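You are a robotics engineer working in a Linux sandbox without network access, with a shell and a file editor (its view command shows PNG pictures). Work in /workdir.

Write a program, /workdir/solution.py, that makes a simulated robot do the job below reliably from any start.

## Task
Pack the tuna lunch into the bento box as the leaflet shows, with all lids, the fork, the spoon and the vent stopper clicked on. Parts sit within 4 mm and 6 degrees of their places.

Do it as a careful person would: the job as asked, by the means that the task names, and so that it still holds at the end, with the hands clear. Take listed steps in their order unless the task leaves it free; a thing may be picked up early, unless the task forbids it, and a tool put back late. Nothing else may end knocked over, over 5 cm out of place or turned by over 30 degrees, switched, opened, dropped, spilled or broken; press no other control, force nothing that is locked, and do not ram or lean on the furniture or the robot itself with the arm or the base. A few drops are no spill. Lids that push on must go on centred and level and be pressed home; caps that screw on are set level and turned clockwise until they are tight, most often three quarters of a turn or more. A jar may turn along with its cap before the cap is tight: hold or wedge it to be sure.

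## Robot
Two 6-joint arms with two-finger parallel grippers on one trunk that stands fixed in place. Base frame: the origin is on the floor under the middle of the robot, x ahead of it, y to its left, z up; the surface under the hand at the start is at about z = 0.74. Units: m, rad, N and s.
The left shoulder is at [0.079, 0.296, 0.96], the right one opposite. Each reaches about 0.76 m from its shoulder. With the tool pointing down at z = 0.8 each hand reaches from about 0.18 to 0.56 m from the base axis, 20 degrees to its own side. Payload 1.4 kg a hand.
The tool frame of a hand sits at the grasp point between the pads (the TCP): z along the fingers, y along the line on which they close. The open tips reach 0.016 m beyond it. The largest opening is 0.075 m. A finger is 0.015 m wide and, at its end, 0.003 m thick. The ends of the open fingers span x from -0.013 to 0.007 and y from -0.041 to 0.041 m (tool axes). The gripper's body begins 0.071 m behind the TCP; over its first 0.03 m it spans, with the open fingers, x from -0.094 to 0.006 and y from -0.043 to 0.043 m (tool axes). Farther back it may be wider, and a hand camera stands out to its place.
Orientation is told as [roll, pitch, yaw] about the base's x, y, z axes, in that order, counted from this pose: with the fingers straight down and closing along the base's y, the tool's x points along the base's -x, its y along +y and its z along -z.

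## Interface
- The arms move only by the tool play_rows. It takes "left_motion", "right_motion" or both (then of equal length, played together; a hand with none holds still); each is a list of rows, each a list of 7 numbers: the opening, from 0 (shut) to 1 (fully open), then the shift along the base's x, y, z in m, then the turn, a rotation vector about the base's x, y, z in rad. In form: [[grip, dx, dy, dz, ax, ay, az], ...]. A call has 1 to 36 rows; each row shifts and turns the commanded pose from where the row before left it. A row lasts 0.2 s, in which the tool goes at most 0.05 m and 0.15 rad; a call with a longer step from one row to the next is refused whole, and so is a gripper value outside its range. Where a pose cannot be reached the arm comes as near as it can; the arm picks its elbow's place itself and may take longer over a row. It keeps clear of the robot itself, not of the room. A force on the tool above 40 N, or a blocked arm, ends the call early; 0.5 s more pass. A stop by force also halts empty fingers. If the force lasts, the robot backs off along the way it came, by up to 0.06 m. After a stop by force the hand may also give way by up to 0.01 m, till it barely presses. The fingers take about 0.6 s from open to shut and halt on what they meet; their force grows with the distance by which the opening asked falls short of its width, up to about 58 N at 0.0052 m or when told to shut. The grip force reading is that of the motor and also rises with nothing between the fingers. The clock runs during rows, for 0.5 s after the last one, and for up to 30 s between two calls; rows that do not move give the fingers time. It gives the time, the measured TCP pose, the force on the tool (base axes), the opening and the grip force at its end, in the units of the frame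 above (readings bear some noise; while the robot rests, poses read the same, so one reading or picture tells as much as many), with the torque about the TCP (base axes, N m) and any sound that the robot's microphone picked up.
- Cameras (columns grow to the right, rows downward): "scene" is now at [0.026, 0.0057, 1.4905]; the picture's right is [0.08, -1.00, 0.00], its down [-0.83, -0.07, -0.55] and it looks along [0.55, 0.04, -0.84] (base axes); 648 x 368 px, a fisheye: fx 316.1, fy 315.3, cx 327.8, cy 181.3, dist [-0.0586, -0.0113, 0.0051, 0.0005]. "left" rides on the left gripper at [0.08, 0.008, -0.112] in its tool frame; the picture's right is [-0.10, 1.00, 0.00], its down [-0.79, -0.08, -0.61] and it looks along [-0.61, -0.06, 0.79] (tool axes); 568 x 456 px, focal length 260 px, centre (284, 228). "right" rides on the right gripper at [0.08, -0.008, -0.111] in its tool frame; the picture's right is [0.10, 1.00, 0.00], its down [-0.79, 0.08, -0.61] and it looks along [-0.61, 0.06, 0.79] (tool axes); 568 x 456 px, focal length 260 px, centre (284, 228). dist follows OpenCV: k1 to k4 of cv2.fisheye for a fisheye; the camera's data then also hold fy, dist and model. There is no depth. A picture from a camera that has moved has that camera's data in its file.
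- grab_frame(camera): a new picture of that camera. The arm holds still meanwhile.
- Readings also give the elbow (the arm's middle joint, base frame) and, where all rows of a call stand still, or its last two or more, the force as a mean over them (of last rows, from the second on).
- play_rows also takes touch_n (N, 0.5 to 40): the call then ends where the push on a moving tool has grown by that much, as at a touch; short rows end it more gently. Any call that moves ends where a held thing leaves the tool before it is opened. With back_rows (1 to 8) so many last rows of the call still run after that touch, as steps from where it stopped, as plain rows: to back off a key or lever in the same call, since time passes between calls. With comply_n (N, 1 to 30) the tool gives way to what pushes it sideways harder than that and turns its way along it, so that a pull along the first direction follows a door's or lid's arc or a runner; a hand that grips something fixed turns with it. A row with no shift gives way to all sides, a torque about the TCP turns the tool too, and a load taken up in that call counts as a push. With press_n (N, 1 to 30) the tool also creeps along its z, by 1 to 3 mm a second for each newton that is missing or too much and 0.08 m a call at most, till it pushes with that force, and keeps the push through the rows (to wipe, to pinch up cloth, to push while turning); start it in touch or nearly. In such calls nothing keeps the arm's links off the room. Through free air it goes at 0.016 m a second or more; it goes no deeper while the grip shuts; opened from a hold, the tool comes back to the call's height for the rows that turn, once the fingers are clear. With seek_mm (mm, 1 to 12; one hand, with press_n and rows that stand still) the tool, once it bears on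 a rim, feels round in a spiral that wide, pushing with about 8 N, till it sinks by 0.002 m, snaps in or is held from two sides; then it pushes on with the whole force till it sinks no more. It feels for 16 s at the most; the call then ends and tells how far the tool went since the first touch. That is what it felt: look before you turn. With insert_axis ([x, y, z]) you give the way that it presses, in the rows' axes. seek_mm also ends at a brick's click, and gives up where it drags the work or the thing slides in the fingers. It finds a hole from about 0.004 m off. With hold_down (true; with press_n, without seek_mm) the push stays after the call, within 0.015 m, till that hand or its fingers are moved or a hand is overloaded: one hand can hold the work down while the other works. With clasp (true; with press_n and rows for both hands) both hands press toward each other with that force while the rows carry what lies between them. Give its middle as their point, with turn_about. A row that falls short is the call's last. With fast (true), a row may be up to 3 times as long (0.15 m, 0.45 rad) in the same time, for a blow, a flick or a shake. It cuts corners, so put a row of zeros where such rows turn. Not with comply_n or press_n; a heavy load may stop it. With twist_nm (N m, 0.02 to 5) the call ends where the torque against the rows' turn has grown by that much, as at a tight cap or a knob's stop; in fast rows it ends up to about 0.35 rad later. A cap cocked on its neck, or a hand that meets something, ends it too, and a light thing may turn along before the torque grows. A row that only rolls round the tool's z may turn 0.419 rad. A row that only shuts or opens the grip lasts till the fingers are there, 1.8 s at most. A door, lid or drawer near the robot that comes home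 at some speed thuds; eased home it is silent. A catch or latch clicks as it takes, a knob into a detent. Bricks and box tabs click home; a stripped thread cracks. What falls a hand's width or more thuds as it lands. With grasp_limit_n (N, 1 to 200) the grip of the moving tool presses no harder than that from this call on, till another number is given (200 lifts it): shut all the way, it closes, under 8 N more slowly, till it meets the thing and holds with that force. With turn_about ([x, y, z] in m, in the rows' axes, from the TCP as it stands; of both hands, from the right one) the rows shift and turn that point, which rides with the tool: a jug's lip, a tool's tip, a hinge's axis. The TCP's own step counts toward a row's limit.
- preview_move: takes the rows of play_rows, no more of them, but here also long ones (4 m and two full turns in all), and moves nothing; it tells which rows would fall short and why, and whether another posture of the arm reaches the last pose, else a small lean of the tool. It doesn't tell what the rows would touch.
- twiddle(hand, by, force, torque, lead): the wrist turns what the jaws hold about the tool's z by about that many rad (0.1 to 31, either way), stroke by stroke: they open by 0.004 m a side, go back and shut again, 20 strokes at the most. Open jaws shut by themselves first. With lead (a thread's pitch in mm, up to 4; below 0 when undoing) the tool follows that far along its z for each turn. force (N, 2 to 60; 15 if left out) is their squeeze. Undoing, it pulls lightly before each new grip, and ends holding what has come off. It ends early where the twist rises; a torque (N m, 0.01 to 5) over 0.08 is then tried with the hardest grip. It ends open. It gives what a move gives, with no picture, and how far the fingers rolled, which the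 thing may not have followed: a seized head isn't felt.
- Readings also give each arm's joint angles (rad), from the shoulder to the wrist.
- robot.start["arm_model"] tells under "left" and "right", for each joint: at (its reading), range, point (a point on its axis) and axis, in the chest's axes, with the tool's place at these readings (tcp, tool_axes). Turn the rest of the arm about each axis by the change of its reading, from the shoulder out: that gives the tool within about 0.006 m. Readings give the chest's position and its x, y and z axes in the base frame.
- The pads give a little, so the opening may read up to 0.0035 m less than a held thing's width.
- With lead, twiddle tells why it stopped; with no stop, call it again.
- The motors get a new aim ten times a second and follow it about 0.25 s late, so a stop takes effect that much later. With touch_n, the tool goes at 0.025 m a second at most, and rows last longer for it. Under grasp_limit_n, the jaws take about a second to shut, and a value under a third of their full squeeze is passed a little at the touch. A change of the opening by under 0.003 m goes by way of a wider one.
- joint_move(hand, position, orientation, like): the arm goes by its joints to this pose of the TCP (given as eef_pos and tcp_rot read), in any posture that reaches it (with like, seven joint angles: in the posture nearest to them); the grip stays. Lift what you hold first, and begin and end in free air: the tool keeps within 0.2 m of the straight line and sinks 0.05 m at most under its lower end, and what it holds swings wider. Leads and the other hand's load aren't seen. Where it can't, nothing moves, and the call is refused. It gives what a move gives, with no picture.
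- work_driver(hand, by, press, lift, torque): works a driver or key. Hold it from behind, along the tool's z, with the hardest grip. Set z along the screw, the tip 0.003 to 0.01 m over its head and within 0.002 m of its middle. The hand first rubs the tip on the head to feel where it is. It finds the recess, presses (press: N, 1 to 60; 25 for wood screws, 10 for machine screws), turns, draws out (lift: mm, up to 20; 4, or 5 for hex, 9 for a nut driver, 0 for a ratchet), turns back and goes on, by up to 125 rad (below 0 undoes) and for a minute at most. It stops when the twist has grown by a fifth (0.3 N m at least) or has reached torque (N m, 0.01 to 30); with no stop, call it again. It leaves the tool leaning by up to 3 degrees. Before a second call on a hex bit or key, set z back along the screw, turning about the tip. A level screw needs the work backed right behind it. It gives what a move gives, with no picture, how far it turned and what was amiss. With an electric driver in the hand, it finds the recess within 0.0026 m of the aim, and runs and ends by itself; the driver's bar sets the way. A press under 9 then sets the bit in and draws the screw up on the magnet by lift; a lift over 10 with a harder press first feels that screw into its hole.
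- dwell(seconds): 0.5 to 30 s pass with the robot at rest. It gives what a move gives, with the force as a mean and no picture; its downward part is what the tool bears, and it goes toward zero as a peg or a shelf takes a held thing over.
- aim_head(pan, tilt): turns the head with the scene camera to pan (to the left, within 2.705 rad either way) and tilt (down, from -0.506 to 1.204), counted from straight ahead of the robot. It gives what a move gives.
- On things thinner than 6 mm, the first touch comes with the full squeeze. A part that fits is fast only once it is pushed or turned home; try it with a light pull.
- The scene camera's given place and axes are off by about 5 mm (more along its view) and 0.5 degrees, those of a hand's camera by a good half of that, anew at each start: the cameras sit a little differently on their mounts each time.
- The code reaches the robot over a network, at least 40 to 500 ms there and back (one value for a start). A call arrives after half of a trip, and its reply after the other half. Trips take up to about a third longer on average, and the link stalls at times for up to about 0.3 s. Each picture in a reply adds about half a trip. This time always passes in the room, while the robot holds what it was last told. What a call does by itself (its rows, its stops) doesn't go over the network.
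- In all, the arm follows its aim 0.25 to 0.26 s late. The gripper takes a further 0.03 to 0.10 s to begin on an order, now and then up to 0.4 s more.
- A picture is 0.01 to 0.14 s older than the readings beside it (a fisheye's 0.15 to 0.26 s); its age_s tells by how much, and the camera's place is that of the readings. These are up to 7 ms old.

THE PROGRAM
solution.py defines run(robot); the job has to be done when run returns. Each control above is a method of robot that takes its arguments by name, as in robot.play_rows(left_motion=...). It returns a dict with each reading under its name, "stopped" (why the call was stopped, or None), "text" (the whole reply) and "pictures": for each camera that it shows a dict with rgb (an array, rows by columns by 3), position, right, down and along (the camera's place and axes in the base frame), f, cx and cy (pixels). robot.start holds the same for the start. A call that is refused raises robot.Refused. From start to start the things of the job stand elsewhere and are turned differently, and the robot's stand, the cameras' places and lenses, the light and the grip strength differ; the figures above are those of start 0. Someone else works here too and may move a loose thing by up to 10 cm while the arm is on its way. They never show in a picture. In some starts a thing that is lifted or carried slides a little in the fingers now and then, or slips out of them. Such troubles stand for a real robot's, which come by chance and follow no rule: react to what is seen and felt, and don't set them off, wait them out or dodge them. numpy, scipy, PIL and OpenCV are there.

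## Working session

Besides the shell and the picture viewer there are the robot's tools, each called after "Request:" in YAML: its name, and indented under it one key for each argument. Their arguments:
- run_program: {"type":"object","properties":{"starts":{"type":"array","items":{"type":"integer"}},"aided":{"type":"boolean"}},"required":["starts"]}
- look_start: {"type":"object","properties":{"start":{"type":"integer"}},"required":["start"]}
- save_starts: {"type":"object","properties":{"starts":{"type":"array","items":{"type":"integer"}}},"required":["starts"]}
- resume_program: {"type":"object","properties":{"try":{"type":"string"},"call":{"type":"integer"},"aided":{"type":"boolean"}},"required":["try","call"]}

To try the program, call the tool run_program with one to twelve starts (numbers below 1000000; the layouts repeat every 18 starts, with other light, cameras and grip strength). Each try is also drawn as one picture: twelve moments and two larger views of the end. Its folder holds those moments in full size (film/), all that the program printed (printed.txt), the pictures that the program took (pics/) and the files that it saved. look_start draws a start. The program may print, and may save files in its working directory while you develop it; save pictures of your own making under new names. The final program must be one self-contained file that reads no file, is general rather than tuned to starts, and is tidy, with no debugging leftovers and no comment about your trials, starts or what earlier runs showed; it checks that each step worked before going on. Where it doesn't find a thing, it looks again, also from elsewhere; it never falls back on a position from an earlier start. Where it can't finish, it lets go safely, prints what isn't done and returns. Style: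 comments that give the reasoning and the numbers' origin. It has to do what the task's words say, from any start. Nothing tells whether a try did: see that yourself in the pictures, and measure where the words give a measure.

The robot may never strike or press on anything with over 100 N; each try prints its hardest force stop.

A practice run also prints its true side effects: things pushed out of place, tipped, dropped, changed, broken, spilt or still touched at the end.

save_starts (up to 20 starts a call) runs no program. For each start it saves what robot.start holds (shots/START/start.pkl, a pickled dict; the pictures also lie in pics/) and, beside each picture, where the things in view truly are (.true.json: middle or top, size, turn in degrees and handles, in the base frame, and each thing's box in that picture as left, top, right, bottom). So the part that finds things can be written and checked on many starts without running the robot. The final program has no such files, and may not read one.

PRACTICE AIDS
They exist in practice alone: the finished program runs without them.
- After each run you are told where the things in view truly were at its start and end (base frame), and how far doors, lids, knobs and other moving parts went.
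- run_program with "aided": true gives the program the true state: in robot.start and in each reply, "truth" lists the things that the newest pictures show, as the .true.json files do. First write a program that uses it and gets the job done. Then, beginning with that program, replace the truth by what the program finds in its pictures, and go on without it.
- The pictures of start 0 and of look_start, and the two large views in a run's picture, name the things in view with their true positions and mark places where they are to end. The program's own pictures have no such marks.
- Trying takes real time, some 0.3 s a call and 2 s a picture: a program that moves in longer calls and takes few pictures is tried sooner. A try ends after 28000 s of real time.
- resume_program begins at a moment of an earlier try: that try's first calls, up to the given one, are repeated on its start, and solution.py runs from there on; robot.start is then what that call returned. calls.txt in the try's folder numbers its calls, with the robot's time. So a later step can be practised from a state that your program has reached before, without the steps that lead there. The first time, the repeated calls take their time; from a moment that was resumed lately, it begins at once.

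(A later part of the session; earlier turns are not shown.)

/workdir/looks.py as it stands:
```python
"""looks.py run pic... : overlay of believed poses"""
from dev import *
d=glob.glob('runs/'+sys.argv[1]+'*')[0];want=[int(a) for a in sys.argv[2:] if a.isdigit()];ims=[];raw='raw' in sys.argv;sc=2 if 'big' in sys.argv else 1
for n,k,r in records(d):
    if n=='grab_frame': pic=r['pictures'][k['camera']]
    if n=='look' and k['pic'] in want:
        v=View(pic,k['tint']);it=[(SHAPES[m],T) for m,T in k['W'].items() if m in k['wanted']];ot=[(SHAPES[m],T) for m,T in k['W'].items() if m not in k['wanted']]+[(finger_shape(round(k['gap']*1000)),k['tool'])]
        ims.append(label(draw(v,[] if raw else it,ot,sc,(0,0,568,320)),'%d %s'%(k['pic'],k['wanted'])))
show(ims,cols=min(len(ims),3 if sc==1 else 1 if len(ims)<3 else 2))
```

Request:
run_program:
  starts: [44,50,46,48,52,53,55,42,41,49,51,45]
  aided: true

```text
start 44: the program ran to its end; ended at 228 s after 123 calls; force stops 2, the hardest at 40 N; side effects: none; picture: runs/014_start44/film.png
truly, at the start (base frame, m): bento box middle [0.439, 0.055, 0.771], turned 173.0 degrees; long divider middle [0.395, 0.363, 0.776], turned -2.0 degrees; short divider middle [0.541, 0.502, 0.776], turned -92.0 degrees; ice pack middle [0.53, -0.14, 0.758], turned -90.0 degrees; tuna salad tub middle [0.445, -0.14, 0.766], turned -90.0 degrees; cracker pack middle [0.613, -0.24, 0.762], turned 142.0 degrees; mayonnaise pot middle [0.254, -0.389, 0.76], turned 89.0 degrees; celery pot middle [0.353, -0.247, 0.77], turned -81.0 degrees; onion pot middle [0.241, 0.069, 0.76], turned -72.0 degrees; salad tub lid middle [0.44, -0.392, 0.751], turned 115.0 degrees; mayonnaise pot lid middle [0.326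, -0.34, 0.755], turned 70.0 degrees; celery pot lid middle [0.439, -0.258, 0.755], turned 63.0 degrees; onion pot lid middle [0.247, -0.039, 0.745], turned -118.0 degrees; bento lid middle [0.369, 0.483, 0.767], turned -2.0 degrees; lunch fork middle [0.318, 0.317, 0.762], turned -2.0 degrees; lunch spoon middle [0.468, 0.311, 0.762], turned -2.0 degrees
truly, at the end (base frame, m): bento box middle [0.439, 0.055, 0.771], turned 173.0 degrees; long divider middle [0.324, 0.282, 0.759], turned -84.0 degrees; short divider middle [0.541, 0.502, 0.776], turned -92.0 degrees; ice pack middle [0.53, -0.14, 0.758], turned -90.0 degrees; tuna salad tub middle [0.445, -0.14, 0.766], turned -90.0 degrees; cracker pack middle [0.613, -0.24, 0.762], turned 142.0 degrees; mayonnaise pot middle [0.254, -0.389, 0.76], turned 89.0 degrees; celery pot middle [0.353, -0.247, 0.77], turned -81.0 degrees; onion pot middle [0.241, 0.069, 0.76], turned -72.0 degrees; salad tub lid middle [0.44, -0.392, 0.751], turned 115.0 degrees; mayonnaise pot lid middle [0.326, -0.34, 0.755], turned 70.0 degrees; celery pot lid middle [0.439, -0.258, 0.755], turned 63.0 degrees; onion pot lid middle [0.247, -0.039, 0.745], turned -118.0 degrees; bento lid middle [0.369, 0.483, 0.767], turned -2.0 degrees; lunch fork middle [0.318, 0.317, 0.762], turned 1.0 degrees; lunch spoon middle [0.468, 0.311, 0.762], turned -2.0 degrees

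start 50: the program ran to its end; ended at 1567 s after 657 calls; force stops 0; side effects: none; picture: runs/014_start50/film.png
truly, at the start (base frame, m): bento box middle [0.368, 0.141, 0.771], turned -176.0 degrees; long divider middle [0.346, 0.424, 0.776], turned 0.0 degrees; short divider middle [0.488, 0.567, 0.776], turned -90.0 degrees; ice pack middle [0.497, -0.041, 0.758], turned 18.0 degrees; tuna salad tub middle [0.27, -0.146, 0.766], turned 170.0 degrees; cracker pack middle [0.586, -0.204, 0.762], turned 163.0 degrees; mayonnaise pot middle [0.225, -0.324, 0.765], turned 63.0 degrees; celery pot middle [0.342, -0.271, 0.77], turned -10.0 degrees; onion pot middle [0.372, -0.09, 0.77], turned 66.0 degrees; salad tub lid middle [0.466, -0.325, 0.752], turned 80.0 degrees; mayonnaise pot lid middle [0.287, -0.001, 0.751], turned 7.0 degrees; celery pot lid middle [0.508, -0.148, 0.755], turned 92.0 degrees; onion pot lid middle [0.375, -0.376, 0.745], turned 53.0 degrees; bento lid middle [0.326, 0.609, 0.767], turned 79.0 degrees; lunch fork middle [0.27, 0.375, 0.762], turned 0.0 degrees; lunch spoon middle [0.421, 0.374, 0.762], turned 0.0 degrees
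truly, at the end (base frame, m): bento box middle [0.369, 0.141, 0.771], turned -177.0 degrees; tuna salad tub middle [0.27, -0.146, 0.766], turned 170.0 degrees; salad tub lid middle [0.466, -0.325, 0.752], turned 80.0 degrees; bento lid middle [0.369, 0.141, 0.813], turned -177.0 degrees; lunch fork middle [0.367, 0.196, 0.815], turned -177.0 degrees; lunch spoon middle [0.504, 0.305, 0.744], turned -15.0 degrees; vent stopper middle [0.269, 0.135, 0.81], turned 51.0 degrees; checked napkin middle [0.311, -0.532, 0.755], its own corners [[0.336, -0.499, 0.741], [0.372, -0.625, 0.741], [0.337, -0.489, 0.749], [0.252, -0.437, 0.741]], 31% lying open; lid board middle [0.347, 0.493, 0.751], turned -90.0 degrees; food board middle [0.355, -0.16, 0.745], turned -90.0 degrees

start 46: the program ran to its end; ended at 1079 s after 578 calls; force stops 0; side effects: none; picture: runs/014_start46/film.png
truly, at the start (base frame, m): bento box middle [0.344, 0.044, 0.771], turned -76.0 degrees; long divider middle [0.365, 0.297, 0.776], turned 5.0 degrees; short divider middle [0.493, 0.452, 0.776], turned -85.0 degrees; ice pack middle [0.513, -0.102, 0.756], turned 83.0 degrees; tuna salad tub middle [0.501, -0.242, 0.766], turned 84.0 degrees; cracker pack middle [0.311, -0.43, 0.767], turned 5.0 degrees; mayonnaise pot middle [0.267, -0.235, 0.77], turned 47.0 degrees; celery pot middle [0.23, -0.449, 0.76], turned 176.0 degrees; onion pot middle [0.576, -0.269, 0.76], turned -111.0 degrees; salad tub lid middle [0.437, -0.415, 0.754], turned 115.0 degrees; mayonnaise pot lid middle [0.22, -0.322, 0.755], turned -108.0 degrees; celery pot lid middle [0.23, -0.16, 0.755], turned 114.0 degrees; onion pot lid middle [0.297, -0.34, 0.755], turned -63.0 degrees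; bento lid middle [0.318, 0.48, 0.767], turned 124.0 degrees; lunch fork middle [0.293, 0.241, 0.762], turned 5.0 degrees; lunch spoon middle [0.443, 0.254, 0.762], turned 5.0 degrees
truly, at the end (base frame, m): bento box middle [0.345, 0.045, 0.771], turned -76.0 degrees; bento lid middle [0.345, 0.045, 0.812], turned -76.0 degrees; lunch fork middle [0.291, 0.032, 0.814], turned -76.0 degrees; lunch spoon middle [0.398, 0.058, 0.814], turned -76.0 degrees; vent stopper middle [0.368, -0.052, 0.809], turned 3.0 degrees; food board middle [0.355, -0.26, 0.745], turned -90.0 degrees; checked napkin middle [0.311, -0.632, 0.755], its own corners [[0.336, -0.599, 0.741], [0.372, -0.725, 0.741], [0.337, -0.589, 0.749], [0.252, -0.537, 0.741]], 31% lying open; lid board middle [0.359, 0.365, 0.751], turned -85.0 degrees

start 48: the program ran to its end; ended at 988 s after 611 calls; force stops 0; side effects: none; picture: runs/014_start48/film.png
truly, at the start (base frame, m): bento box middle [0.332, 0.22, 0.771], turned 89.0 degrees; long divider middle [0.415, 0.481, 0.776], turned 0.0 degrees; short divider middle [0.555, 0.626, 0.776], turned -90.0 degrees; ice pack middle [0.434, -0.076, 0.758], turned -117.0 degrees; tuna salad tub middle [0.507, 0.188, 0.756], turned 137.0 degrees; cracker pack middle [0.245, -0.282, 0.767], turned -166.0 degrees; mayonnaise pot middle [0.287, 0.053, 0.765], turned -84.0 degrees; celery pot middle [0.59, 0.014, 0.766], turned -90.0 degrees; onion pot middle [0.601, -0.068, 0.76], turned 91.0 degrees; salad tub lid middle [0.551, -0.255, 0.752], turned -97.0 degrees; mayonnaise pot lid middle [0.264, -0.125, 0.755], turned 47.0 degrees; celery pot lid middle [0.377, -0.307, 0.745], turned -179.0 degrees; onion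 pot lid middle [0.34, -0.113, 0.755], turned 23.0 degrees; bento lid middle [0.382, 0.645, 0.767], turned 162.0 degrees; lunch fork middle [0.34, 0.432, 0.762], turned 0.0 degrees; lunch spoon middle [0.49, 0.432, 0.762], turned 0.0 degrees
truly, at the end (base frame, m): bento box middle [0.336, 0.208, 0.771], turned 90.0 degrees; bento lid middle [0.336, 0.208, 0.812], turned 90.0 degrees; lunch fork middle [0.391, 0.207, 0.814], turned 90.0 degrees; lunch spoon middle [0.281, 0.208, 0.814], turned 90.0 degrees; vent stopper middle [0.336, 0.308, 0.809], turned 83.0 degrees; checked napkin middle [0.361, -0.482, 0.755], its own corners [[0.386, -0.448, 0.741], [0.422, -0.575, 0.741], [0.387, -0.439, 0.749], [0.302, -0.387, 0.741]], 31% lying open; lid board middle [0.415, 0.55, 0.751], turned -90.0 degrees; food board middle [0.405, -0.11, 0.745], turned -90.0 degrees

start 52: the program ran to its end; ended at 568 s after 316 calls; force stops 0; side effects: none; picture: runs/014_start52/film.png
truly, at the start (base frame, m): bento box middle [0.371, 0.226, 0.771], turned -92.0 degrees; long divider middle [0.36, 0.47, 0.776], turned 4.0 degrees; short divider middle [0.49, 0.624, 0.776], turned -86.0 degrees; ice pack middle [0.573, -0.116, 0.748], turned -71.0 degrees; tuna salad tub middle [0.477, -0.019, 0.766], turned -84.0 degrees; cracker pack middle [0.247, -0.01, 0.772], turned 0.0 degrees; mayonnaise pot middle [0.365, -0.009, 0.77], turned -21.0 degrees; celery pot middle [0.209, -0.21, 0.77], turned -5.0 degrees; onion pot middle [0.497, -0.211, 0.77], turned 13.0 degrees; salad tub lid middle [0.406, -0.267, 0.753], turned 72.0 degrees; mayonnaise pot lid middle [0.22, -0.31, 0.745], turned -82.0 degrees; celery pot lid middle [0.41, -0.134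, 0.755], turned 67.0 degrees; onion pot lid middle [0.218, 0.11, 0.745], turned -67.0 degrees; bento lid middle [0.311, 0.658, 0.767], turned -119.0 degrees; lunch fork middle [0.288, 0.415, 0.762], turned 4.0 degrees; lunch spoon middle [0.438, 0.426, 0.762], turned 4.0 degrees
truly, at the end (base frame, m): bento box middle [0.411, 0.176, 0.771], turned -92.0 degrees; long divider middle [0.402, 0.176, 0.77], turned -92.0 degrees; short divider middle [0.446, 0.145, 0.77], turned 178.0 degrees; ice pack middle [0.449, 0.223, 0.752], turned -92.0 degrees; tuna salad tub middle [0.449, 0.222, 0.776], turned -92.0 degrees; cracker pack middle [0.247, -0.01, 0.772], turned 0.0 degrees; mayonnaise pot middle [0.365, -0.009, 0.77], turned -21.0 degrees; celery pot middle [0.209, -0.21, 0.77], turned -5.0 degrees; onion pot middle [0.497, -0.211, 0.77], turned 13.0 degrees; salad tub lid middle [0.449, 0.222, 0.791], turned 88.0 degrees; mayonnaise pot lid middle [0.22, -0.31, 0.745], turned -82.0 degrees; celery pot lid middle [0.41, -0.134, 0.755], turned 67.0 degrees; onion pot lid middle [0.218, 0.11, 0.745], turned -67.0 degrees; bento lid middle [0.311, 0.658, 0.767], turned -119.0 degrees; lunch fork middle [0.288, 0.415, 0.762], turned 4.0 degrees; lunch spoon middle [0.438, 0.426, 0.762], turned 4.0 degrees

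start 53: the program ran to its end; ended at 1084 s after 583 calls; force stops 0; side effects: none; picture: runs/014_start53/film.png
truly, at the start (base frame, m): bento box middle [0.425, 0.15, 0.771], turned -90.0 degrees; long divider middle [0.402, 0.391, 0.776], turned -2.0 degrees; short divider middle [0.549, 0.529, 0.776], turned -92.0 degrees; ice pack middle [0.566, 0.086, 0.748], turned 99.0 degrees; tuna salad tub middle [0.445, -0.09, 0.766], turned -90.0 degrees; cracker pack middle [0.458, -0.336, 0.762], turned 173.0 degrees; mayonnaise pot middle [0.406, -0.239, 0.77], turned -121.0 degrees; celery pot middle [0.286, -0.237, 0.77], turned 118.0 degrees; onion pot middle [0.557, -0.277, 0.77], turned -129.0 degrees; salad tub lid middle [0.348, -0.34, 0.745], turned -178.0 degrees; mayonnaise pot lid middle [0.534, -0.201, 0.755], turned -19.0 degrees; celery pot lid middle [0.273, -0.112, 0.755], turned 25.0 degrees; onion pot lid middle [0.248, -0.016, 0.752], turned -113.0 degrees; bento lid middle [0.397, 0.576, 0.767], turned -66.0 degrees; lunch fork middle [0.325, 0.345, 0.762], turned -2.0 degrees; lunch spoon middle [0.475, 0.339, 0.762], turned -2.0 degrees
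truly, at the end (base frame, m): bento box middle [0.429, 0.149, 0.771], turned -91.0 degrees; bento lid middle [0.429, 0.149, 0.813], turned -91.0 degrees; lunch fork middle [0.374, 0.15, 0.815], turned -91.0 degrees; lunch spoon middle [0.484, 0.149, 0.815], turned -91.0 degrees; vent stopper middle [0.428, 0.049, 0.81], turned -122.0 degrees; checked napkin middle [0.361, -0.532, 0.755], its own corners [[0.386, -0.498, 0.741], [0.422, -0.625, 0.741], [0.387, -0.489, 0.749], [0.302, -0.437, 0.741]], 31% lying open; lid board middle [0.405, 0.46, 0.751], turned -92.0 degrees; food board middle [0.404, -0.16, 0.745], turned -90.0 degrees

start 55: the program ran to its end; ended at 856 s after 463 calls; force stops 0; side effects: none; picture: runs/014_start55/film.png
truly, at the start (base frame, m): bento box middle [0.505, 0.183, 0.771], turned -98.0 degrees; long divider middle [0.469, 0.435, 0.776], turned 7.0 degrees; short divider middle [0.59, 0.596, 0.776], turned -83.0 degrees; ice pack middle [0.47, -0.208, 0.758], turned -100.0 degrees; tuna salad tub middle [0.46, -0.347, 0.761], turned 164.0 degrees; cracker pack middle [0.341, -0.333, 0.767], turned 8.0 degrees; mayonnaise pot middle [0.302, -0.114, 0.77], turned -24.0 degrees; celery pot middle [0.681, -0.115, 0.76], turned 129.0 degrees; onion pot middle [0.374, -0.231, 0.77], turned -142.0 degrees; salad tub lid middle [0.589, -0.3, 0.755], turned 116.0 degrees; mayonnaise pot lid middle [0.373, -0.131, 0.755], turned 179.0 degrees; celery pot lid middle [0.322, -0.024, 0.755], turned 70.0 degrees; onion pot lid middle [0.292, 0.054, 0.745], turned 72.0 degrees; bento lid middle [0.424, 0.549, 0.767], turned 7.0 degrees; lunch fork middle [0.4, 0.377, 0.762], turned 7.0 degrees; lunch spoon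 middle [0.549, 0.396, 0.762], turned 7.0 degrees
truly, at the end (base frame, m): bento box middle [0.514, 0.179, 0.771], turned -98.0 degrees; long divider middle [0.505, 0.18, 0.77], turned -98.0 degrees; short divider middle [0.546, 0.144, 0.77], turned 173.0 degrees; ice pack middle [0.556, 0.221, 0.752], turned 82.0 degrees; tuna salad tub middle [0.557, 0.223, 0.776], turned 83.0 degrees; cracker pack middle [0.54, 0.098, 0.766], turned 173.0 degrees; mayonnaise pot middle [0.476, 0.264, 0.764], turned 30.0 degrees; celery pot middle [0.466, 0.187, 0.764], turned 114.0 degrees; onion pot middle [0.455, 0.11, 0.764], turned -87.0 degrees; salad tub lid middle [0.557, 0.223, 0.79], turned 83.0 degrees; mayonnaise pot lid middle [0.476, 0.264, 0.782], turned -97.0 degrees; celery pot lid middle [0.466, 0.187, 0.782], turned 40.0 degrees; onion pot lid middle [0.455, 0.11, 0.782], turned 150.0 degrees; bento lid middle [0.424, 0.549, 0.767], turned 7.0 degrees; lunch fork middle [0.4, 0.377, 0.762], turned 7.0 degrees; lunch spoon middle [0.549, 0.396, 0.762], turned 7.0 degrees

start 42: the program ran to its end; ended at 889 s after 564 calls; force stops 0; side effects: none; picture: runs/014_start42/film.png
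truly, at the start (base frame, m): bento box middle [0.302, 0.051, 0.771], turned -69.0 degrees; long divider middle [0.346, 0.3, 0.776], turned -1.0 degrees; short divider middle [0.488, 0.442, 0.776], turned -91.0 degrees; ice pack middle [0.496, -0.083, 0.754], turned 83.0 degrees; tuna salad tub middle [0.49, -0.196, 0.766], turned -166.0 degrees; cracker pack middle [0.369, -0.144, 0.772], turned 77.0 degrees; mayonnaise pot middle [0.366, -0.285, 0.77], turned -167.0 degrees; onion pot middle [0.321, -0.21, 0.77], turned 81.0 degrees; salad tub lid middle [0.419, -0.41, 0.754], turned 37.0 degrees; mayonnaise pot lid middle [0.267, -0.329, 0.755], turned -52.0 degrees; celery pot lid middle [0.283, -0.48, 0.745], turned -67.0 degrees; onion pot lid middle [0.215, -0.183, 0.755], turned -161.0 degrees; bento lid middle [0.276, 0.493, 0.767], turned 101.0 degrees; lunch fork middle [0.27, 0.252, 0.762], turned -1.0 degrees; lunch spoon middle [0.42, 0.25, 0.762], turned -1.0 degrees; vent stopper middle [0.486, 0.11, 0.748], turned 123.0 degrees
truly, at the end (base frame, m): bento box middle [0.303, 0.052, 0.771], turned -70.0 degrees; bento lid middle [0.303, 0.052, 0.813], turned -70.0 degrees; lunch fork middle [0.252, 0.033, 0.815], turned -70.0 degrees; lunch spoon middle [0.355, 0.071, 0.815], turned -70.0 degrees; vent stopper middle [0.338, -0.042, 0.81], turned -91.0 degrees; food board middle [0.355, -0.26, 0.745], turned -90.0 degrees; checked napkin middle [0.311, -0.632, 0.755], its own corners [[0.336, -0.599, 0.741], [0.372, -0.725, 0.741], [0.337, -0.589, 0.749], [0.252, -0.537, 0.741]], 31% lying open; lid board middle [0.346, 0.369, 0.751], turned -90.0 degrees

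start 41: the program ran to its end; ended at 1725 s after 982 calls; force stops 0; side effects: none; picture: runs/014_start41/film.png
truly, at the start (base frame, m): bento box middle [0.413, 0.155, 0.771], turned 3.0 degrees; long divider middle [0.343, 0.449, 0.776], turned -1.0 degrees; short divider middle [0.487, 0.59, 0.776], turned -91.0 degrees; ice pack middle [0.553, -0.113, 0.755], turned -33.0 degrees; tuna salad tub middle [0.372, -0.07, 0.766], turned -157.0 degrees; cracker pack middle [0.249, -0.086, 0.772], turned -176.0 degrees; mayonnaise pot middle [0.218, -0.286, 0.76], turned -156.0 degrees; celery pot middle [0.235, -0.209, 0.77], turned -79.0 degrees; onion pot middle [0.249, -0.008, 0.77], turned -130.0 degrees; salad tub lid middle [0.395, -0.18, 0.755], turned -90.0 degrees; mayonnaise pot lid middle [0.484, -0.261, 0.753], turned 14.0 degrees; celery pot lid middle [0.219, 0.1, 0.745], turned 165.0 degrees; onion pot lid middle [0.218, 0.209, 0.745], turned -22.0 degrees; bento lid middle [0.311, 0.63, 0.767], turned -132.0 degrees; lunch fork middle [0.267, 0.401, 0.762], turned -1.0 degrees; lunch spoon middle [0.417, 0.398, 0.762], turned -1.0 degrees
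truly, at the end (base frame, m): bento box middle [0.414, 0.158, 0.771], turned 3.0 degrees; bento lid middle [0.414, 0.158, 0.812], turned 3.0 degrees; lunch fork middle [0.416, 0.103, 0.814], turned 2.0 degrees; lunch spoon middle [0.411, 0.213, 0.814], turned 3.0 degrees; vent stopper middle [0.232, 0.263, 0.748], turned -152.0 degrees; checked napkin middle [0.311, -0.482, 0.755], its own corners [[0.336, -0.448, 0.741], [0.372, -0.575, 0.741], [0.337, -0.439, 0.749], [0.252, -0.387, 0.741]], 31% lying open; lid board middle [0.345, 0.518, 0.751], turned -91.0 degrees; food board middle [0.355, -0.11, 0.745], turned -90.0 degrees

start 49: the program ran to its end; ended at 791 s after 496 calls; force stops 0; side effects: none; picture: runs/014_start49/film.png
truly, at the start (base frame, m): bento box middle [0.376, 0.007, 0.771], turned -90.0 degrees; long divider middle [0.34, 0.236, 0.776], turned 0.0 degrees; short divider middle [0.48, 0.381, 0.776], turned -90.0 degrees; ice pack middle [0.499, -0.283, 0.758], turned -127.0 degrees; tuna salad tub middle [0.395, -0.24, 0.766], turned -90.0 degrees; cracker pack middle [0.547, -0.431, 0.768], turned -169.0 degrees; mayonnaise pot middle [0.511, -0.14, 0.76], turned 114.0 degrees; celery pot middle [0.313, -0.22, 0.77], turned -46.0 degrees; onion pot middle [0.225, -0.307, 0.77], turned 72.0 degrees; salad tub lid middle [0.278, -0.5, 0.75], turned 91.0 degrees; mayonnaise pot lid middle [0.196, -0.417, 0.755], turned -57.0 degrees; celery pot lid middle [0.229, -0.089, 0.745], turned -170.0 degrees; onion pot lid middle [0.392, -0.348, 0.755], turned -166.0 degrees; bento lid middle [0.309, 0.355, 0.767], turned 0.0 degrees; lunch fork middle [0.265, 0.187, 0.762], turned 0.0 degrees; lunch spoon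 middle [0.415, 0.188, 0.762], turned 0.0 degrees
truly, at the end (base frame, m): bento box middle [0.377, 0.005, 0.771], turned -90.0 degrees; bento lid middle [0.377, 0.005, 0.813], turned -90.0 degrees; lunch fork middle [0.322, 0.006, 0.815], turned -90.0 degrees; lunch spoon middle [0.432, 0.005, 0.815], turned -91.0 degrees; vent stopper middle [0.377, -0.095, 0.81], turned 87.0 degrees; food board middle [0.355, -0.31, 0.745], turned -90.0 degrees; checked napkin middle [0.311, -0.682, 0.755], its own corners [[0.336, -0.649, 0.741], [0.372, -0.775, 0.741], [0.337, -0.639, 0.749], [0.252, -0.587, 0.741]], 31% lying open; lid board middle [0.34, 0.305, 0.751], turned -90.0 degrees

start 51: the program ran to its end; ended at 1336 s after 715 calls; force stops 0; side effects: none; picture: runs/014_start51/film.png
truly, at the start (base frame, m): bento box middle [0.382, 0.042, 0.771], turned 90.0 degrees; long divider middle [0.353, 0.287, 0.776], turned 2.0 degrees; short divider middle [0.489, 0.435, 0.776], turned -88.0 degrees; ice pack middle [0.522, -0.272, 0.758], turned -169.0 degrees; tuna salad tub middle [0.355, -0.171, 0.766], turned 102.0 degrees; cracker pack middle [0.302, -0.428, 0.768], turned -161.0 degrees; mayonnaise pot middle [0.573, -0.353, 0.76], turned 40.0 degrees; celery pot middle [0.31, -0.274, 0.77], turned 109.0 degrees; onion pot middle [0.221, -0.032, 0.76], turned -56.0 degrees; salad tub lid middle [0.395, -0.33, 0.755], turned -90.0 degrees; mayonnaise pot lid middle [0.196, -0.392, 0.754], turned 14.0 degrees; celery pot lid middle [0.418, -0.475, 0.745], turned 154.0 degrees; onion pot lid middle [0.198, -0.271, 0.755], turned 141.0 degrees; bento lid middle [0.319, 0.405, 0.767], turned 2.0 degrees; lunch fork middle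 [0.279, 0.235, 0.762], turned 2.0 degrees; lunch spoon middle [0.429, 0.24, 0.762], turned 2.0 degrees
truly, at the end (base frame, m): bento box middle [0.386, 0.047, 0.771], turned 89.0 degrees; mayonnaise pot lid middle [0.196, -0.392, 0.754], turned 14.0 degrees; bento lid middle [0.386, 0.047, 0.813], turned 89.0 degrees; lunch fork middle [0.441, 0.045, 0.815], turned 89.0 degrees; lunch spoon middle [0.331, 0.047, 0.815], turned 89.0 degrees; vent stopper middle [0.388, 0.147, 0.81], turned -147.0 degrees; food board middle [0.355, -0.26, 0.745], turned -90.0 degrees; checked napkin middle [0.311, -0.632, 0.755], its own corners [[0.336, -0.599, 0.741], [0.372, -0.725, 0.741], [0.337, -0.589, 0.749], [0.252, -0.537, 0.741]], 31% lying open; lid board middle [0.351, 0.356, 0.751], turned -88.0 degrees

start 45: the program ran to its end; ended at 1014 s after 635 calls; force stops 0; side effects: none; picture: runs/014_start45/film.png
truly, at the start (base frame, m): bento box middle [0.475, 0.168, 0.771], turned -95.0 degrees; long divider middle [0.468, 0.425, 0.776], turned 0.0 degrees; short divider middle [0.609, 0.568, 0.776], turned -90.0 degrees; ice pack middle [0.61, -0.173, 0.758], turned -74.0 degrees; tuna salad tub middle [0.413, -0.209, 0.766], turned -74.0 degrees; cracker pack middle [0.651, -0.28, 0.767], turned -179.0 degrees; mayonnaise pot middle [0.694, -0.145, 0.76], turned -167.0 degrees; celery pot middle [0.477, -0.343, 0.76], turned 3.0 degrees; onion pot middle [0.327, 0.066, 0.76], turned -7.0 degrees; salad tub lid middle [0.495, -0.23, 0.755], turned -90.0 degrees; mayonnaise pot lid middle [0.298, -0.225, 0.755], turned 2.0 degrees; celery pot lid middle [0.423, -0.081, 0.755], turned 34.0 degrees; onion pot lid middle [0.295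, -0.084, 0.755], turned -135.0 degrees; bento lid middle [0.438, 0.544, 0.767], turned 0.0 degrees; lunch fork middle [0.392, 0.376, 0.762], turned 0.0 degrees; lunch spoon middle [0.543, 0.375, 0.762], turned 0.0 degrees
truly, at the end (base frame, m): bento box middle [0.476, 0.171, 0.771], turned -95.0 degrees; bento lid middle [0.476, 0.171, 0.812], turned -95.0 degrees; lunch fork middle [0.421, 0.177, 0.814], turned -95.0 degrees; lunch spoon middle [0.53, 0.167, 0.814], turned -95.0 degrees; vent stopper middle [0.467, 0.072, 0.809], turned -174.0 degrees; checked napkin middle [0.411, -0.532, 0.755], its own corners [[0.436, -0.498, 0.741], [0.472, -0.625, 0.741], [0.437, -0.489, 0.749], [0.352, -0.437, 0.741]], 31% lying open; lid board middle [0.468, 0.494, 0.751], turned -90.0 degrees; food board middle [0.455, -0.16, 0.745], turned -90.0 degrees
```

```bash
cd /workdir; python sm.py 014; cat tr.sh
```

```text
014_start41 982 END sim 1725 real 1416 cpu 146 MB 190 last stp
    ice@91 g2; may@202 g2; cel@245 [247:it has gone from its pla]; LID@401 g2; stp@498 p13 g14 FAILED;
014_start42 564 END sim 889 real 862 cpu 75 MB 179 last stp
    ice@99 p2; cel@223 [234:it has slid in the finge]; celL@307 p5; stp@507 p5;
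014_start44 85 END sim 228 real 255 cpu 36 MB 201 last LD
    LD@0 [refused, refused, refused, refused] FAILED;
014_start45 635 END sim 1014 real 937 cpu 95 MB 179 last stp
    SD@57 p2; ice@106 g2 [155:it has slid in the finge]; tubL@198 g2; may@254 p2; oni@317 p2; mayL@350 p2; stp@543 p9;
014_start46 578 END sim 1079 real 968 cpu 116 MB 268 last stp
    cel@208 g2; mayL@279 g2 ["309:it cant be seen"]; spo@450 p2 g2;
014_start48 611 END sim 988 real 896 cpu 89 MB 192 last stp
    LD@0 p7 g2; cel@294 g2; mayL@354 [356:it has gone from its pla]; for@543 p2; stp@573 p3;
014_start49 496 END sim 791 real 740 cpu 69 MB 180 last stp
    tubL@155 p2; spo@395 p3;
014_start50 657 END sim 1567 real 1393 cpu 294 MB 235 last stp
    LD@0 g3; tub@150 [156:it has gone from its pla, "165:it isnt where it seemed", 175:it has gone from its pla, 185:no way was found to take] FAILED; may@235 g2; LID@426 g2; spo@469 [473:no way was found to take, 481:no way was found to take, 503:no way was found to take, 511:no way was found to take] FAILED; for@567 g3;
014_start51 715 END sim 1336 real 1163 cpu 126 MB 203 last stp
    tubL@144 p3; may@199 [201:it has gone from its pla]; mayL@275 [280:no way was found to take, 288:no way was found to take, 298:no way was found to take, 310:no way was found to take] FAILED; oniL@374 p2 g2 [378:no way was found to take]; cra@431 p17 [440:it has slid in the finge, "541:it wont go in"]; spo@615 g2; stp@677 p2;
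014_start52 316 END sim 568 real 556 cpu 57 MB 181 last tubL
    ice@104 g2; tubL@169 p12 g2 ["305:it wont go in", 305:no way was found to go o, 305:no way was found to go o, 305:no way was found to go o] FAILED;
014_start53 583 END sim 1084 real 973 cpu 104 MB 186 last stp
    tubL@143 p3 g2; may@247 [257:it has slid in the finge]; oniL@374 [392:it has slid in the finge]; cra@411 p3 g2 ["445:it cant be seen in its "]; spo@502 p2;
014_start55 463 END sim 856 real 785 cpu 76 MB 179 last cra
    ice@132 g2; tub@173 g2; tubL@217 g2; cel@306 g2; cra@445 [457:it has slid in the finge, 459:it has slid in the finge, 459:no way was found to go o, 459:no way was found to go o] FAILED;
#!/bin/bash
# tr.sh RUN from to [all]
f=$(ls -d /workdir/runs/$1*|head -1)/trace.txt
if [ "$4" = all ]; then P='^$'; else P='^[0-9]+ (track|identify|again|search|calibrate|look .*\) $)'; fi
awk -v a=${2:-0} -v b=${3:-99999} '!($1+0>0) || ($1>=a && $1<=b)' $f | grep -Ev "$P" | sed -E 's/ +/ /g;s/\[ /[/g;s/ \]/]/g;s/\.0+ / /g;s/\. / /g;s/\.\]/]/g;s/.foot_top_z.: //;s/ age 0//' | cut -c1-${W:-150}
```

```bash
cd /workdir; W=260 ./tr.sh 014_start44 20 85 | head -40
```

```text
0 ===== long divider sim 0 real 1 cpu 1
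22 ends 133.310 114.313
22 cost 3.708
22 route long divider ((left 0 45 [354 366 795] 35 0) (left 3 45 [300 43 943] 30 0) (right 3 45 [300 -93 943] 30 0) (right 1 45 [348 81 787] 8 0.000))
24 ends 62.858 39.472
28 at grasp [-0 -0.2 -0.4 -0 -0 0.1]
29 gap long divider 0.002 <[-0.6 0.1 60.9] [179.9 -45 -179.9]>
29 cost 2.943
29 route long divider ((left 3 45 [300 43 943] 30 0) (right 3 45 [300 -93 943] 30 0) (right 1 45 [348 81 787] 8 0.000))
33 ends 32.406 32.777
35 ends 26.760 36.200
36 reply right stopped in row 36 (right hand): the force on the tool passed its limit at 40 N (the readings are from after the stop) (hand on the other arm); the com
36 REFUSED it found no way there; nothing moved
37 reply right right hand out of reach, approached as far as the arm can: row 15 (row 15: the arm would meet the other arm; short by 0.003 m and 0.017 rad) / stopped
37 REFUSED it found no way there; nothing moved
38 reply right right hand out of reach, approached as far as the arm can: row 12 (row 12: the arm would meet the other arm; short by 0.004 m and 0.035 rad)
38 REFUSED it found no way there; nothing moved
39 reply right right hand out of reach, approached as far as the arm can: row 1 (row 1: the arm would meet the other arm; short by 0.005 m and 0.035 rad)
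39 REFUSED it found no way there; nothing moved
40 reply right right hand out of reach, approached as far as the arm can: row 1 (row 1: the arm would meet the other arm; short by 0.005 m and 0.035 rad)
40 REFUSED it found no way there; nothing moved
41 reply right right hand out of reach, approached as far as the arm can: row 1 (row 1: the arm would meet the other arm; short by 0.005 m and 0.035 rad)
41 REFUSED it found no way there; nothing moved
42 reply right right hand out of reach, approached as far as the arm can: row 1 (row 1: the arm would meet the other arm; short by 0.005 m and 0.035 rad)
42 REFUSED it found no way there; nothing moved
42 taker [-50.5 -105.6 20.5 30.5 13.1 89.1] [-8.3 -26.2 6.8]
43 reply right right hand out of reach, approached as far as the arm can: row 1 (row 1: the arm would meet the other arm; short by 0.012 m and 0 rad)
43 REFUSED it found no way there; nothing moved
43 TROUBLE long divider the other hand couldn't get at it
43 route long divider ((left 1 45 [397 76 787] 8 0.000))
44 reply right right hand out of reach, approached as far as the arm can: row 1 (row 1: the arm would meet the other arm; short by 0.019 m and 0 rad)
44 REFUSED it found no way there; nothing moved
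45 reply right right hand out of reach, approached as far as the arm can: row 1 (row 1: the arm would meet the other arm; short by 0.021 m and 0 rad)
45 REFUSED it found no way there; nothing moved
46 reply right right hand out of reach, approached as far as the arm can: row 1 (row 1: the arm would meet the other arm; short by 0.019 m and 0 rad)
46 REFUSED it found no way there; nothing moved
46 TROUBLE long divider the arm didn't get there: a pose was out of reach
46 route long divider ((left 1 45 [397 76 787] 8 0.000))
47 reply right right hand out of reach, approached as far as the arm can: row 1 (row 1: the arm would meet the other arm; short by 0.02 m and 0 rad)
47 REFUSED it found no way there; nothing moved
```

View /workdir/runs/014_start44/film.png

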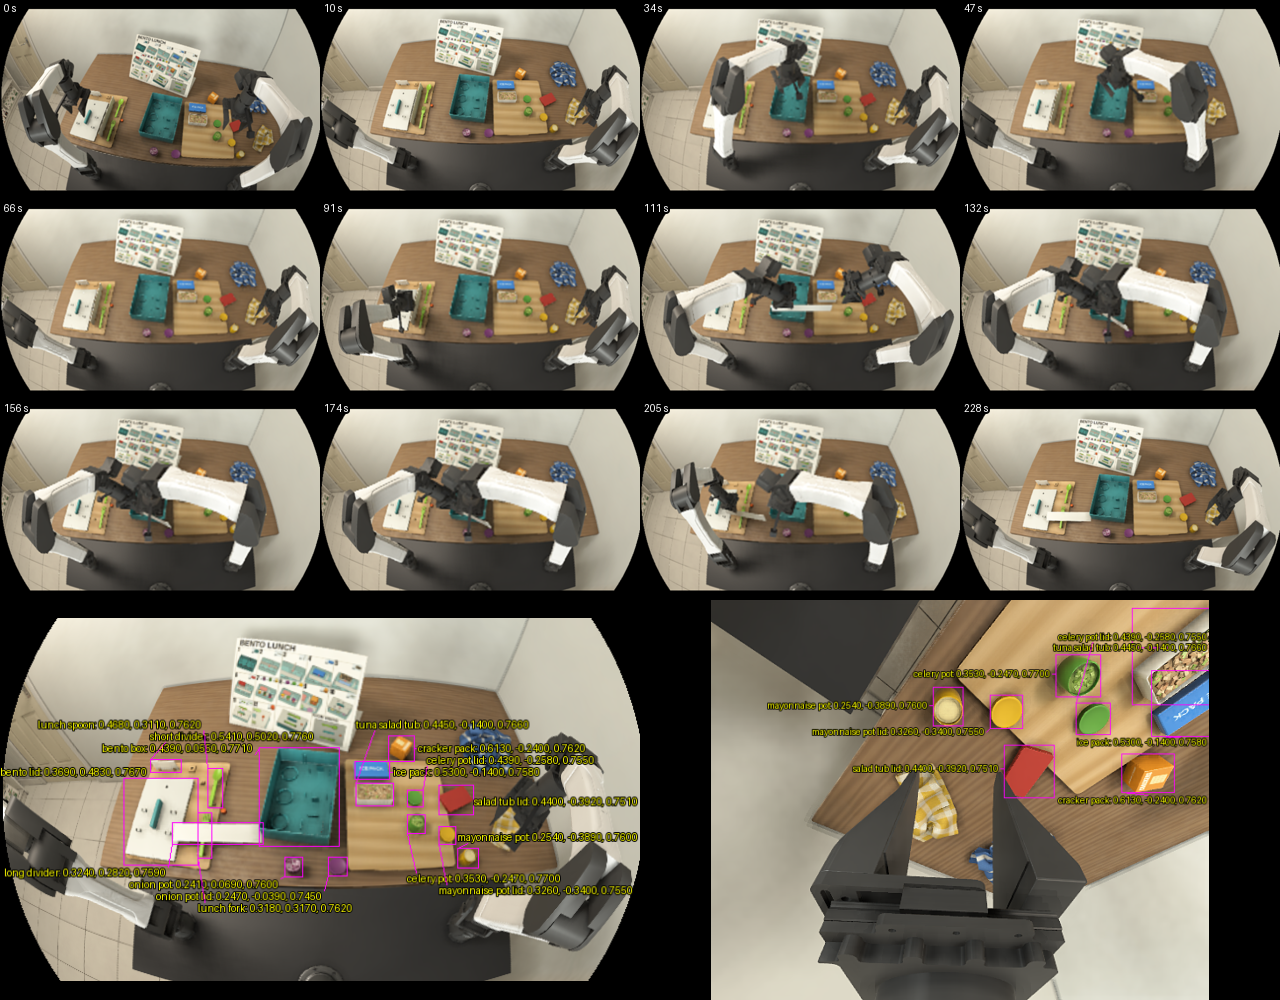

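```bash
cd /workdir; W=200 ./tr.sh 014_start50 150 190 all | head -60
```

```text
0 ===== long divider sim 0 real 1 cpu 1
150 track box 0.427 1.854 1.445
150 track ice pack 0.684 0.347 3.057
150 look right pic 37 (ice pack) 
150 seated ice pack False True True [1.2 0.5 1.8 -0.1 -1.2 -0.3]
150 truth ice pack [-49.2 36.6 12] yaw -180 {'tilt': 0, [0.744, 0.76]} box (0.368 0.140 0.771) -177.000
150 ===== tub sim 302 real 325 cpu 39
152 track box 0 0 0
152 identify tub ((tub 110 0.560 39.400) (tub 70 0.470 17.000) (tub 0 0.200 2.000) (tub 83 0.250 2.000) (tub 97 0.270 2.000))
152 look right pic 38 (tub) 
152 cost inf
152 route tub ((left 0 170 [628 -60 788] 72 0) (left 3 170 [320 4 907] 71 0) (right 3 10 [320 -29 944] 71 0) (right 2 10 [428 -209 779] 72 0))
156 track box 0 0 0
156 track tub 0.069 0.299 0.693
156 again tub 0.094 0.299 False
156 look left pic 39 (tub) MISSING
156 TROUBLE tub it has gone from its place
159 search scene tub 0.444 <[616.9 -31.5 745] [0 0 90]>
161 track box 0.701 0.099 1.762
161 identify tub ((tub 25 0.370 17.800) (tub 158 0.410 13.600) (tub 101 0.350 11.200) (tub 156 0.360 6.200) (tub 65 0.370 5.100))
161 look right pic 41 (tub) MISSING
163 track box 0.513 0.948 0.985
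163 identify tub ((tub 25 0.180 18.500) (tub 158 0.230 17.000) (tub 100 0.220 11.600) (tub 47 0.410 10.500) (tub 133 0.410 7.500))
163 look right pic 42 (tub) MISSING
165 track box 0 0 0
165 identify tub ((tub 109 0.220 72.700) (tub 79 0.590 36.700) (tub 143 0.300 21.600) (tub 25 0.130 18.700) (tub 101 0.490 17.500))
165 look right pic 43 (tub) MISSING
165 TROUBLE tub it isn't where it seemed to be
167 search scene tub 0.441 <[640.7 -56 745] [0 0 -6]>
169 track box 0 0 0
169 identify tub ((tub 0 0.200 2.000) (tub 83 0.150 2.000) (tub 97 0.180 2.000) (tub 80 0.180 2.000) (tub 100 0.190 2.000))
169 look right pic 45 (tub) MISSING
171 track box 0.665 1.030 1.959
171 identify tub ((tub 25 0.560 56.700) (tub 83 0.070 2.000) (tub 97 0.070 2.000) (tub 80 0.070 2.000))
171 look right pic 46 (tub) 
171 route tub ((left 0 40 [626 -56 771] 72 0) (left 1 40 [397 108 795] 59 0))
175 track box 0 0 0
175 track tub 0.060 0.707 0.980
175 again tub 0.072 0.707 False
175 look left pic 47 (tub) MISSING
175 TROUBLE tub it has gone from its place
177 search scene tub 0.448 <[652.8 -50.4 745] [0 0 90]>
179 track box 0 0 0
179 identify tub ((tub 155 0.470 26.500) (tub 28 0.380 20.600) (tub 31 0.480 13.700) (tub 93 0.300 2.000) (tub 87 0.280 2.000))
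179 look right pic 49 (tub) MISSING
181 track box 0.610 0.609 1.158
181 identify tub ((tub 137 0.530 49.800) (tub 29 0.230 19.400) (tub 43 0.430 19.400) (tub 93 0.270 17.100) (tub 152 0.300 16.700))
181 look right pic 50 (tub) 
181 cost inf
181 route tub None
183 track box 0.667 0.621 2.327
183 track tub 0.138 0.793 0.418
183 again tub 0.254 0.796 False
183 look right pic 51 (tub) MISSING
185 track box 0.672 0.340 1.621
185 track tub 0.130 0.784 0.804
185 again tub 0.497 0.784 False
185 look right pic 52 (tub) 
185 cost inf
185 route tub None
```

View /workdir/runs/014_start50/film.png

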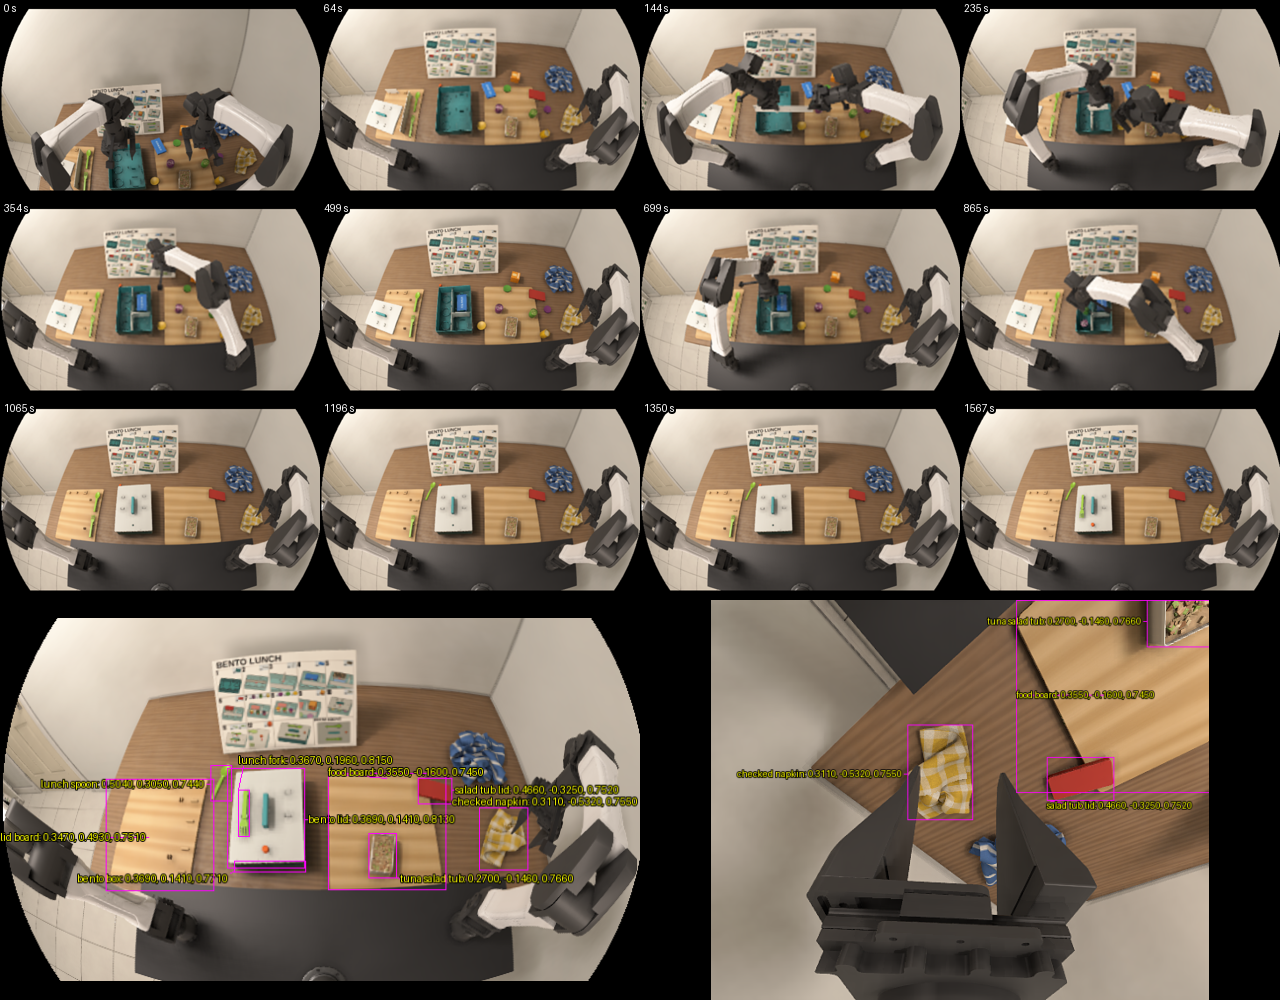

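```bash
cd /workdir; W=210 ./tr.sh 014_start50 469 473 all | grep -v "track box"| head -20; W=210 ./tr.sh 014_start50 567 657 | grep -E "route|gap|seated"; echo; W=210 ./tr.sh 014_start51 275 281 all| grep -v "track box"; W=210 ./tr.sh 014_start51 374 384 | grep -E "route|TROUBLE|touch|drag"; echo;  W=210 ./tr.sh 014_start55 445 460 all | grep -v "track box" | head -40
```

```text
0 ===== long divider sim 0 real 1 cpu 1
469 track lid 0.559 1.454 1.244
469 look left pic 116 (lid) 
469 seated lid True True True [-0 -0 0.1 -0 0 0]
469 truth lid [0 0 73] yaw 0 {'tilt': 0, [0.795, 0.83]} box (0.369 0.141 0.771) -177.000
469 ===== spoon sim 1033 real 940 cpu 142
469 cost inf
469 route spoon None
471 track spoon 0.666 0.305 0.481
471 look left pic 117 (spoon) 
473 track spoon 0.649 0.306 0.539
473 look left pic 118 (spoon) 
473 cost inf
473 route spoon None
473 TROUBLE spoon no way was found to take it to its place
567 route spoon None
569 route fork ((left 0 20 [252 379 772] 30 0) (left 2 20 [306 306 757] 30 0) (left 2 0 [302 305 758] 30 0) (left 2 0 [542 186 758] 30 0) (left 2 10 [542 184 757] 24 0) (left 1 10 [383 200 826] 17 0))
576 gap fork 0.011 <[-24.3 0.5 10] [-179.9 20.4 180]>
576 route fork ((left 2 20 [366 319 758] 30 0) (left 2 0 [364 319 758] 20 0) (left 2 0 [542 186 758] 30 0) (left 2 10 [542 184 757] 24 0) (left 1 10 [383 200 826] 17 0))
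583 route fork ((left 0 0 [366 320 758] 30 0) (left 2 0 [542 186 756] 30 0) (left 2 10 [542 184 757] 24 0) (left 1 10 [383 200 826] 17 0))
590 gap fork 0.011 <[-21.5 -0.6 16] [179.9 0.2 179.9]>
590 route fork ((left 2 0 [541 187 756] 30 0) (left 2 10 [542 184 757] 24 0) (left 1 10 [383 200 826] 17 0))
597 route fork ((left 0 10 [543 185 758] 24 0) (left 1 10 [383 200 826] 17 0))
606 gap fork 0.011 <[22.5 -1.1 13.7] [-179.7 10 -0]>
606 route fork ((left 1 10 [384 200 827] 17 0))
619 seated fork True True True [-0 0 0 0 0 -0]
621 route stopper ((left 0 0 [535 247 765] 34 0) (left 1 0 [268 137 826] 21 0))
630 gap stopper 0.016 <[0.1 -2.1 23.7] [179.7 -0 -180]>
630 route stopper ((left 1 0 [268 137 824] 21 0))
645 seated stopper False True True [0.1 1.3 1.6 -0.1 -0 0]
656 seated stopper True True True [-0 -0 0 0 -0 -0]

0 ===== long divider sim 0 real 0 cpu 1
275 track onion pot 0.551 0.296 0.798
275 look left pic 63 (onion pot) 
275 seated onion pot False True True [-0.3 -0.1 0.1 -0.5 -0.4 0]
275 truth onion pot [77 -49 24] yaw -57 {'tilt': 0, [0.744, 0.784]} box (0.382 0.042 0.771) 90.000
275 ===== mayonnaise pot lid sim 522 real 501 cpu 42
275 cost inf
275 route mayonnaise pot lid None
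278 track mayonnaise pot lid 0.723 0.183 1.147
278 identify onion pot lid (( lid 4 0.590 41.500))
278 look right pic 64 (mayonnaise pot lid) 
280 track mayonnaise pot lid 0.668 0.221 1.745
280 look right pic 65 (mayonnaise pot lid) 
280 cost inf
280 route mayonnaise pot lid None
280 TROUBLE mayonnaise pot lid no way was found to take it to its place
374 route onion pot lid None
378 route onion pot lid None
378 TROUBLE onion pot lid no way was found to take it to its place
382 route onion pot lid ((right 0 30 [203 -272 767] 64 0) (right 2 30 [417 -236 769] 64 0) (right 2 30 [411 -226 769] 64 0) (right 1 30 [430 116 795] 50 0))

0 ===== long divider sim 0 real 0 cpu 1
445 track onion pot lid 0.531 0.221 0.656
445 look left pic 92 (onion pot lid) 
445 seated onion pot lid True True True [-0 0.1 -0 -0 0 0]
445 truth onion pot lid [76.5 -48.8 42] yaw -112 {'tilt': 0, [0.777, 0.787]} box (0.514 0.179 0.771) -98.000
445 ===== crackers sim 808 real 745 cpu 70
445 route crackers ((right 0 50 [349 -321 796] 68 0) (right 1 50 [536 98 788] 55 0))
448 track crackers 0.407 0.338 1.483
448 look right pic 93 (crackers) 
452 at grasp [-0.9 -0.3 -0.4 -0.1 0.2 -0.1]
453 gap crackers 0.049 <[28 1.2 35.1] [-179.6 -50.1 179.8]>
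453 route crackers ((right 1 50 [536 99 788] 55 0))
454 watcher None
455 track crackers 0.548 0.243 0.845
455 look right pic 94 (crackers box) 
455 aimed [4.1 -7.8 69.4 -1.5 -1.4 -0.7]
457 track crackers 0.210 0.147 0.290
457 again crackers 0.519 0.115 True
457 look right pic 95 (crackers box) 
457 aimed [1.2 -3.1 9.8 -1 -9.8 -0.1]
457 TROUBLE crackers it has slid in the fingers
457 route crackers ((right 1 61 [537 92 807] 55 0))
458 watcher None
459 track crackers 0.235 0.246 0.304
459 again crackers 0.475 0.273 True
459 look right pic 96 (crackers box) 
459 aimed [9.7 -3.5 84.3 -0.2 -14.5 -4.3]
459 TROUBLE crackers it has slid in the fingers
459 cost inf
459 route crackers None
459 TROUBLE crackers no way was found to go on
459 cost inf
459 route crackers None
459 TROUBLE crackers no way was found to go on
459 cost inf
459 route crackers None
459 TROUBLE crackers no way was found to go on
459 cost inf
459 route crackers None
459 TROUBLE crackers no way was found to go on
```

```bash
cd /workdir; export OMP_NUM_THREADS=1 OPENBLAS_NUM_THREADS=1; cat t72.py; python looks.py 014_start55 93 94 95 96 big; W=150 ./tr.sh 014_start55 460 470 all | tail -5
```

```text
from dev import *
def at(d,call):
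    W=None
    for n,k,r in records(d):
        if n=='look' and k['call']<=call: W={m:k['camera']@T for m,T in k['W'].items()}
    return W
if __name__=='__main__':
    d,call,name=sys.argv[1],int(sys.argv[2]),sys.argv[3]
    ck=max((int(f.split('_')[-1][:-4]),f) for f in glob.glob(d+'/ck_*') if int(f.split('_')[-1][:-4])<=call)[1]
    B,G,c=checkpoint(ck);W=at(d,call)
    for m,T in W.items():
        B.put(m,SHAPES[m],T,spread(.001,.01))
    print(fp(B.pose(name)),fp(B.pose(SEATS[name].base)))
    R=Route(B,G,name);log=collections.Counter();cc=R._collision_cost
    def f(hand,g,T,kind):
        r=cc(hand,g,T,kind);log[hand,int(kind),bool(np.isfinite(r[0]))]+=1;return r
    R._collision_cost=f;t=time.time();L=R.find();print(R.cost,time.time()-t,dict(log))
    for l in L or []: print(l.hand,l.kind,fp(l.pose),fp(l.pose@l.grasp@pose(FINGERS_DOWN)))
    show(groundmap(B,G),'v/b.png')
0 ===== long divider sim 0 real 0 cpu 1
463 END sim 856 real 785 cpu 76 MB 179
```

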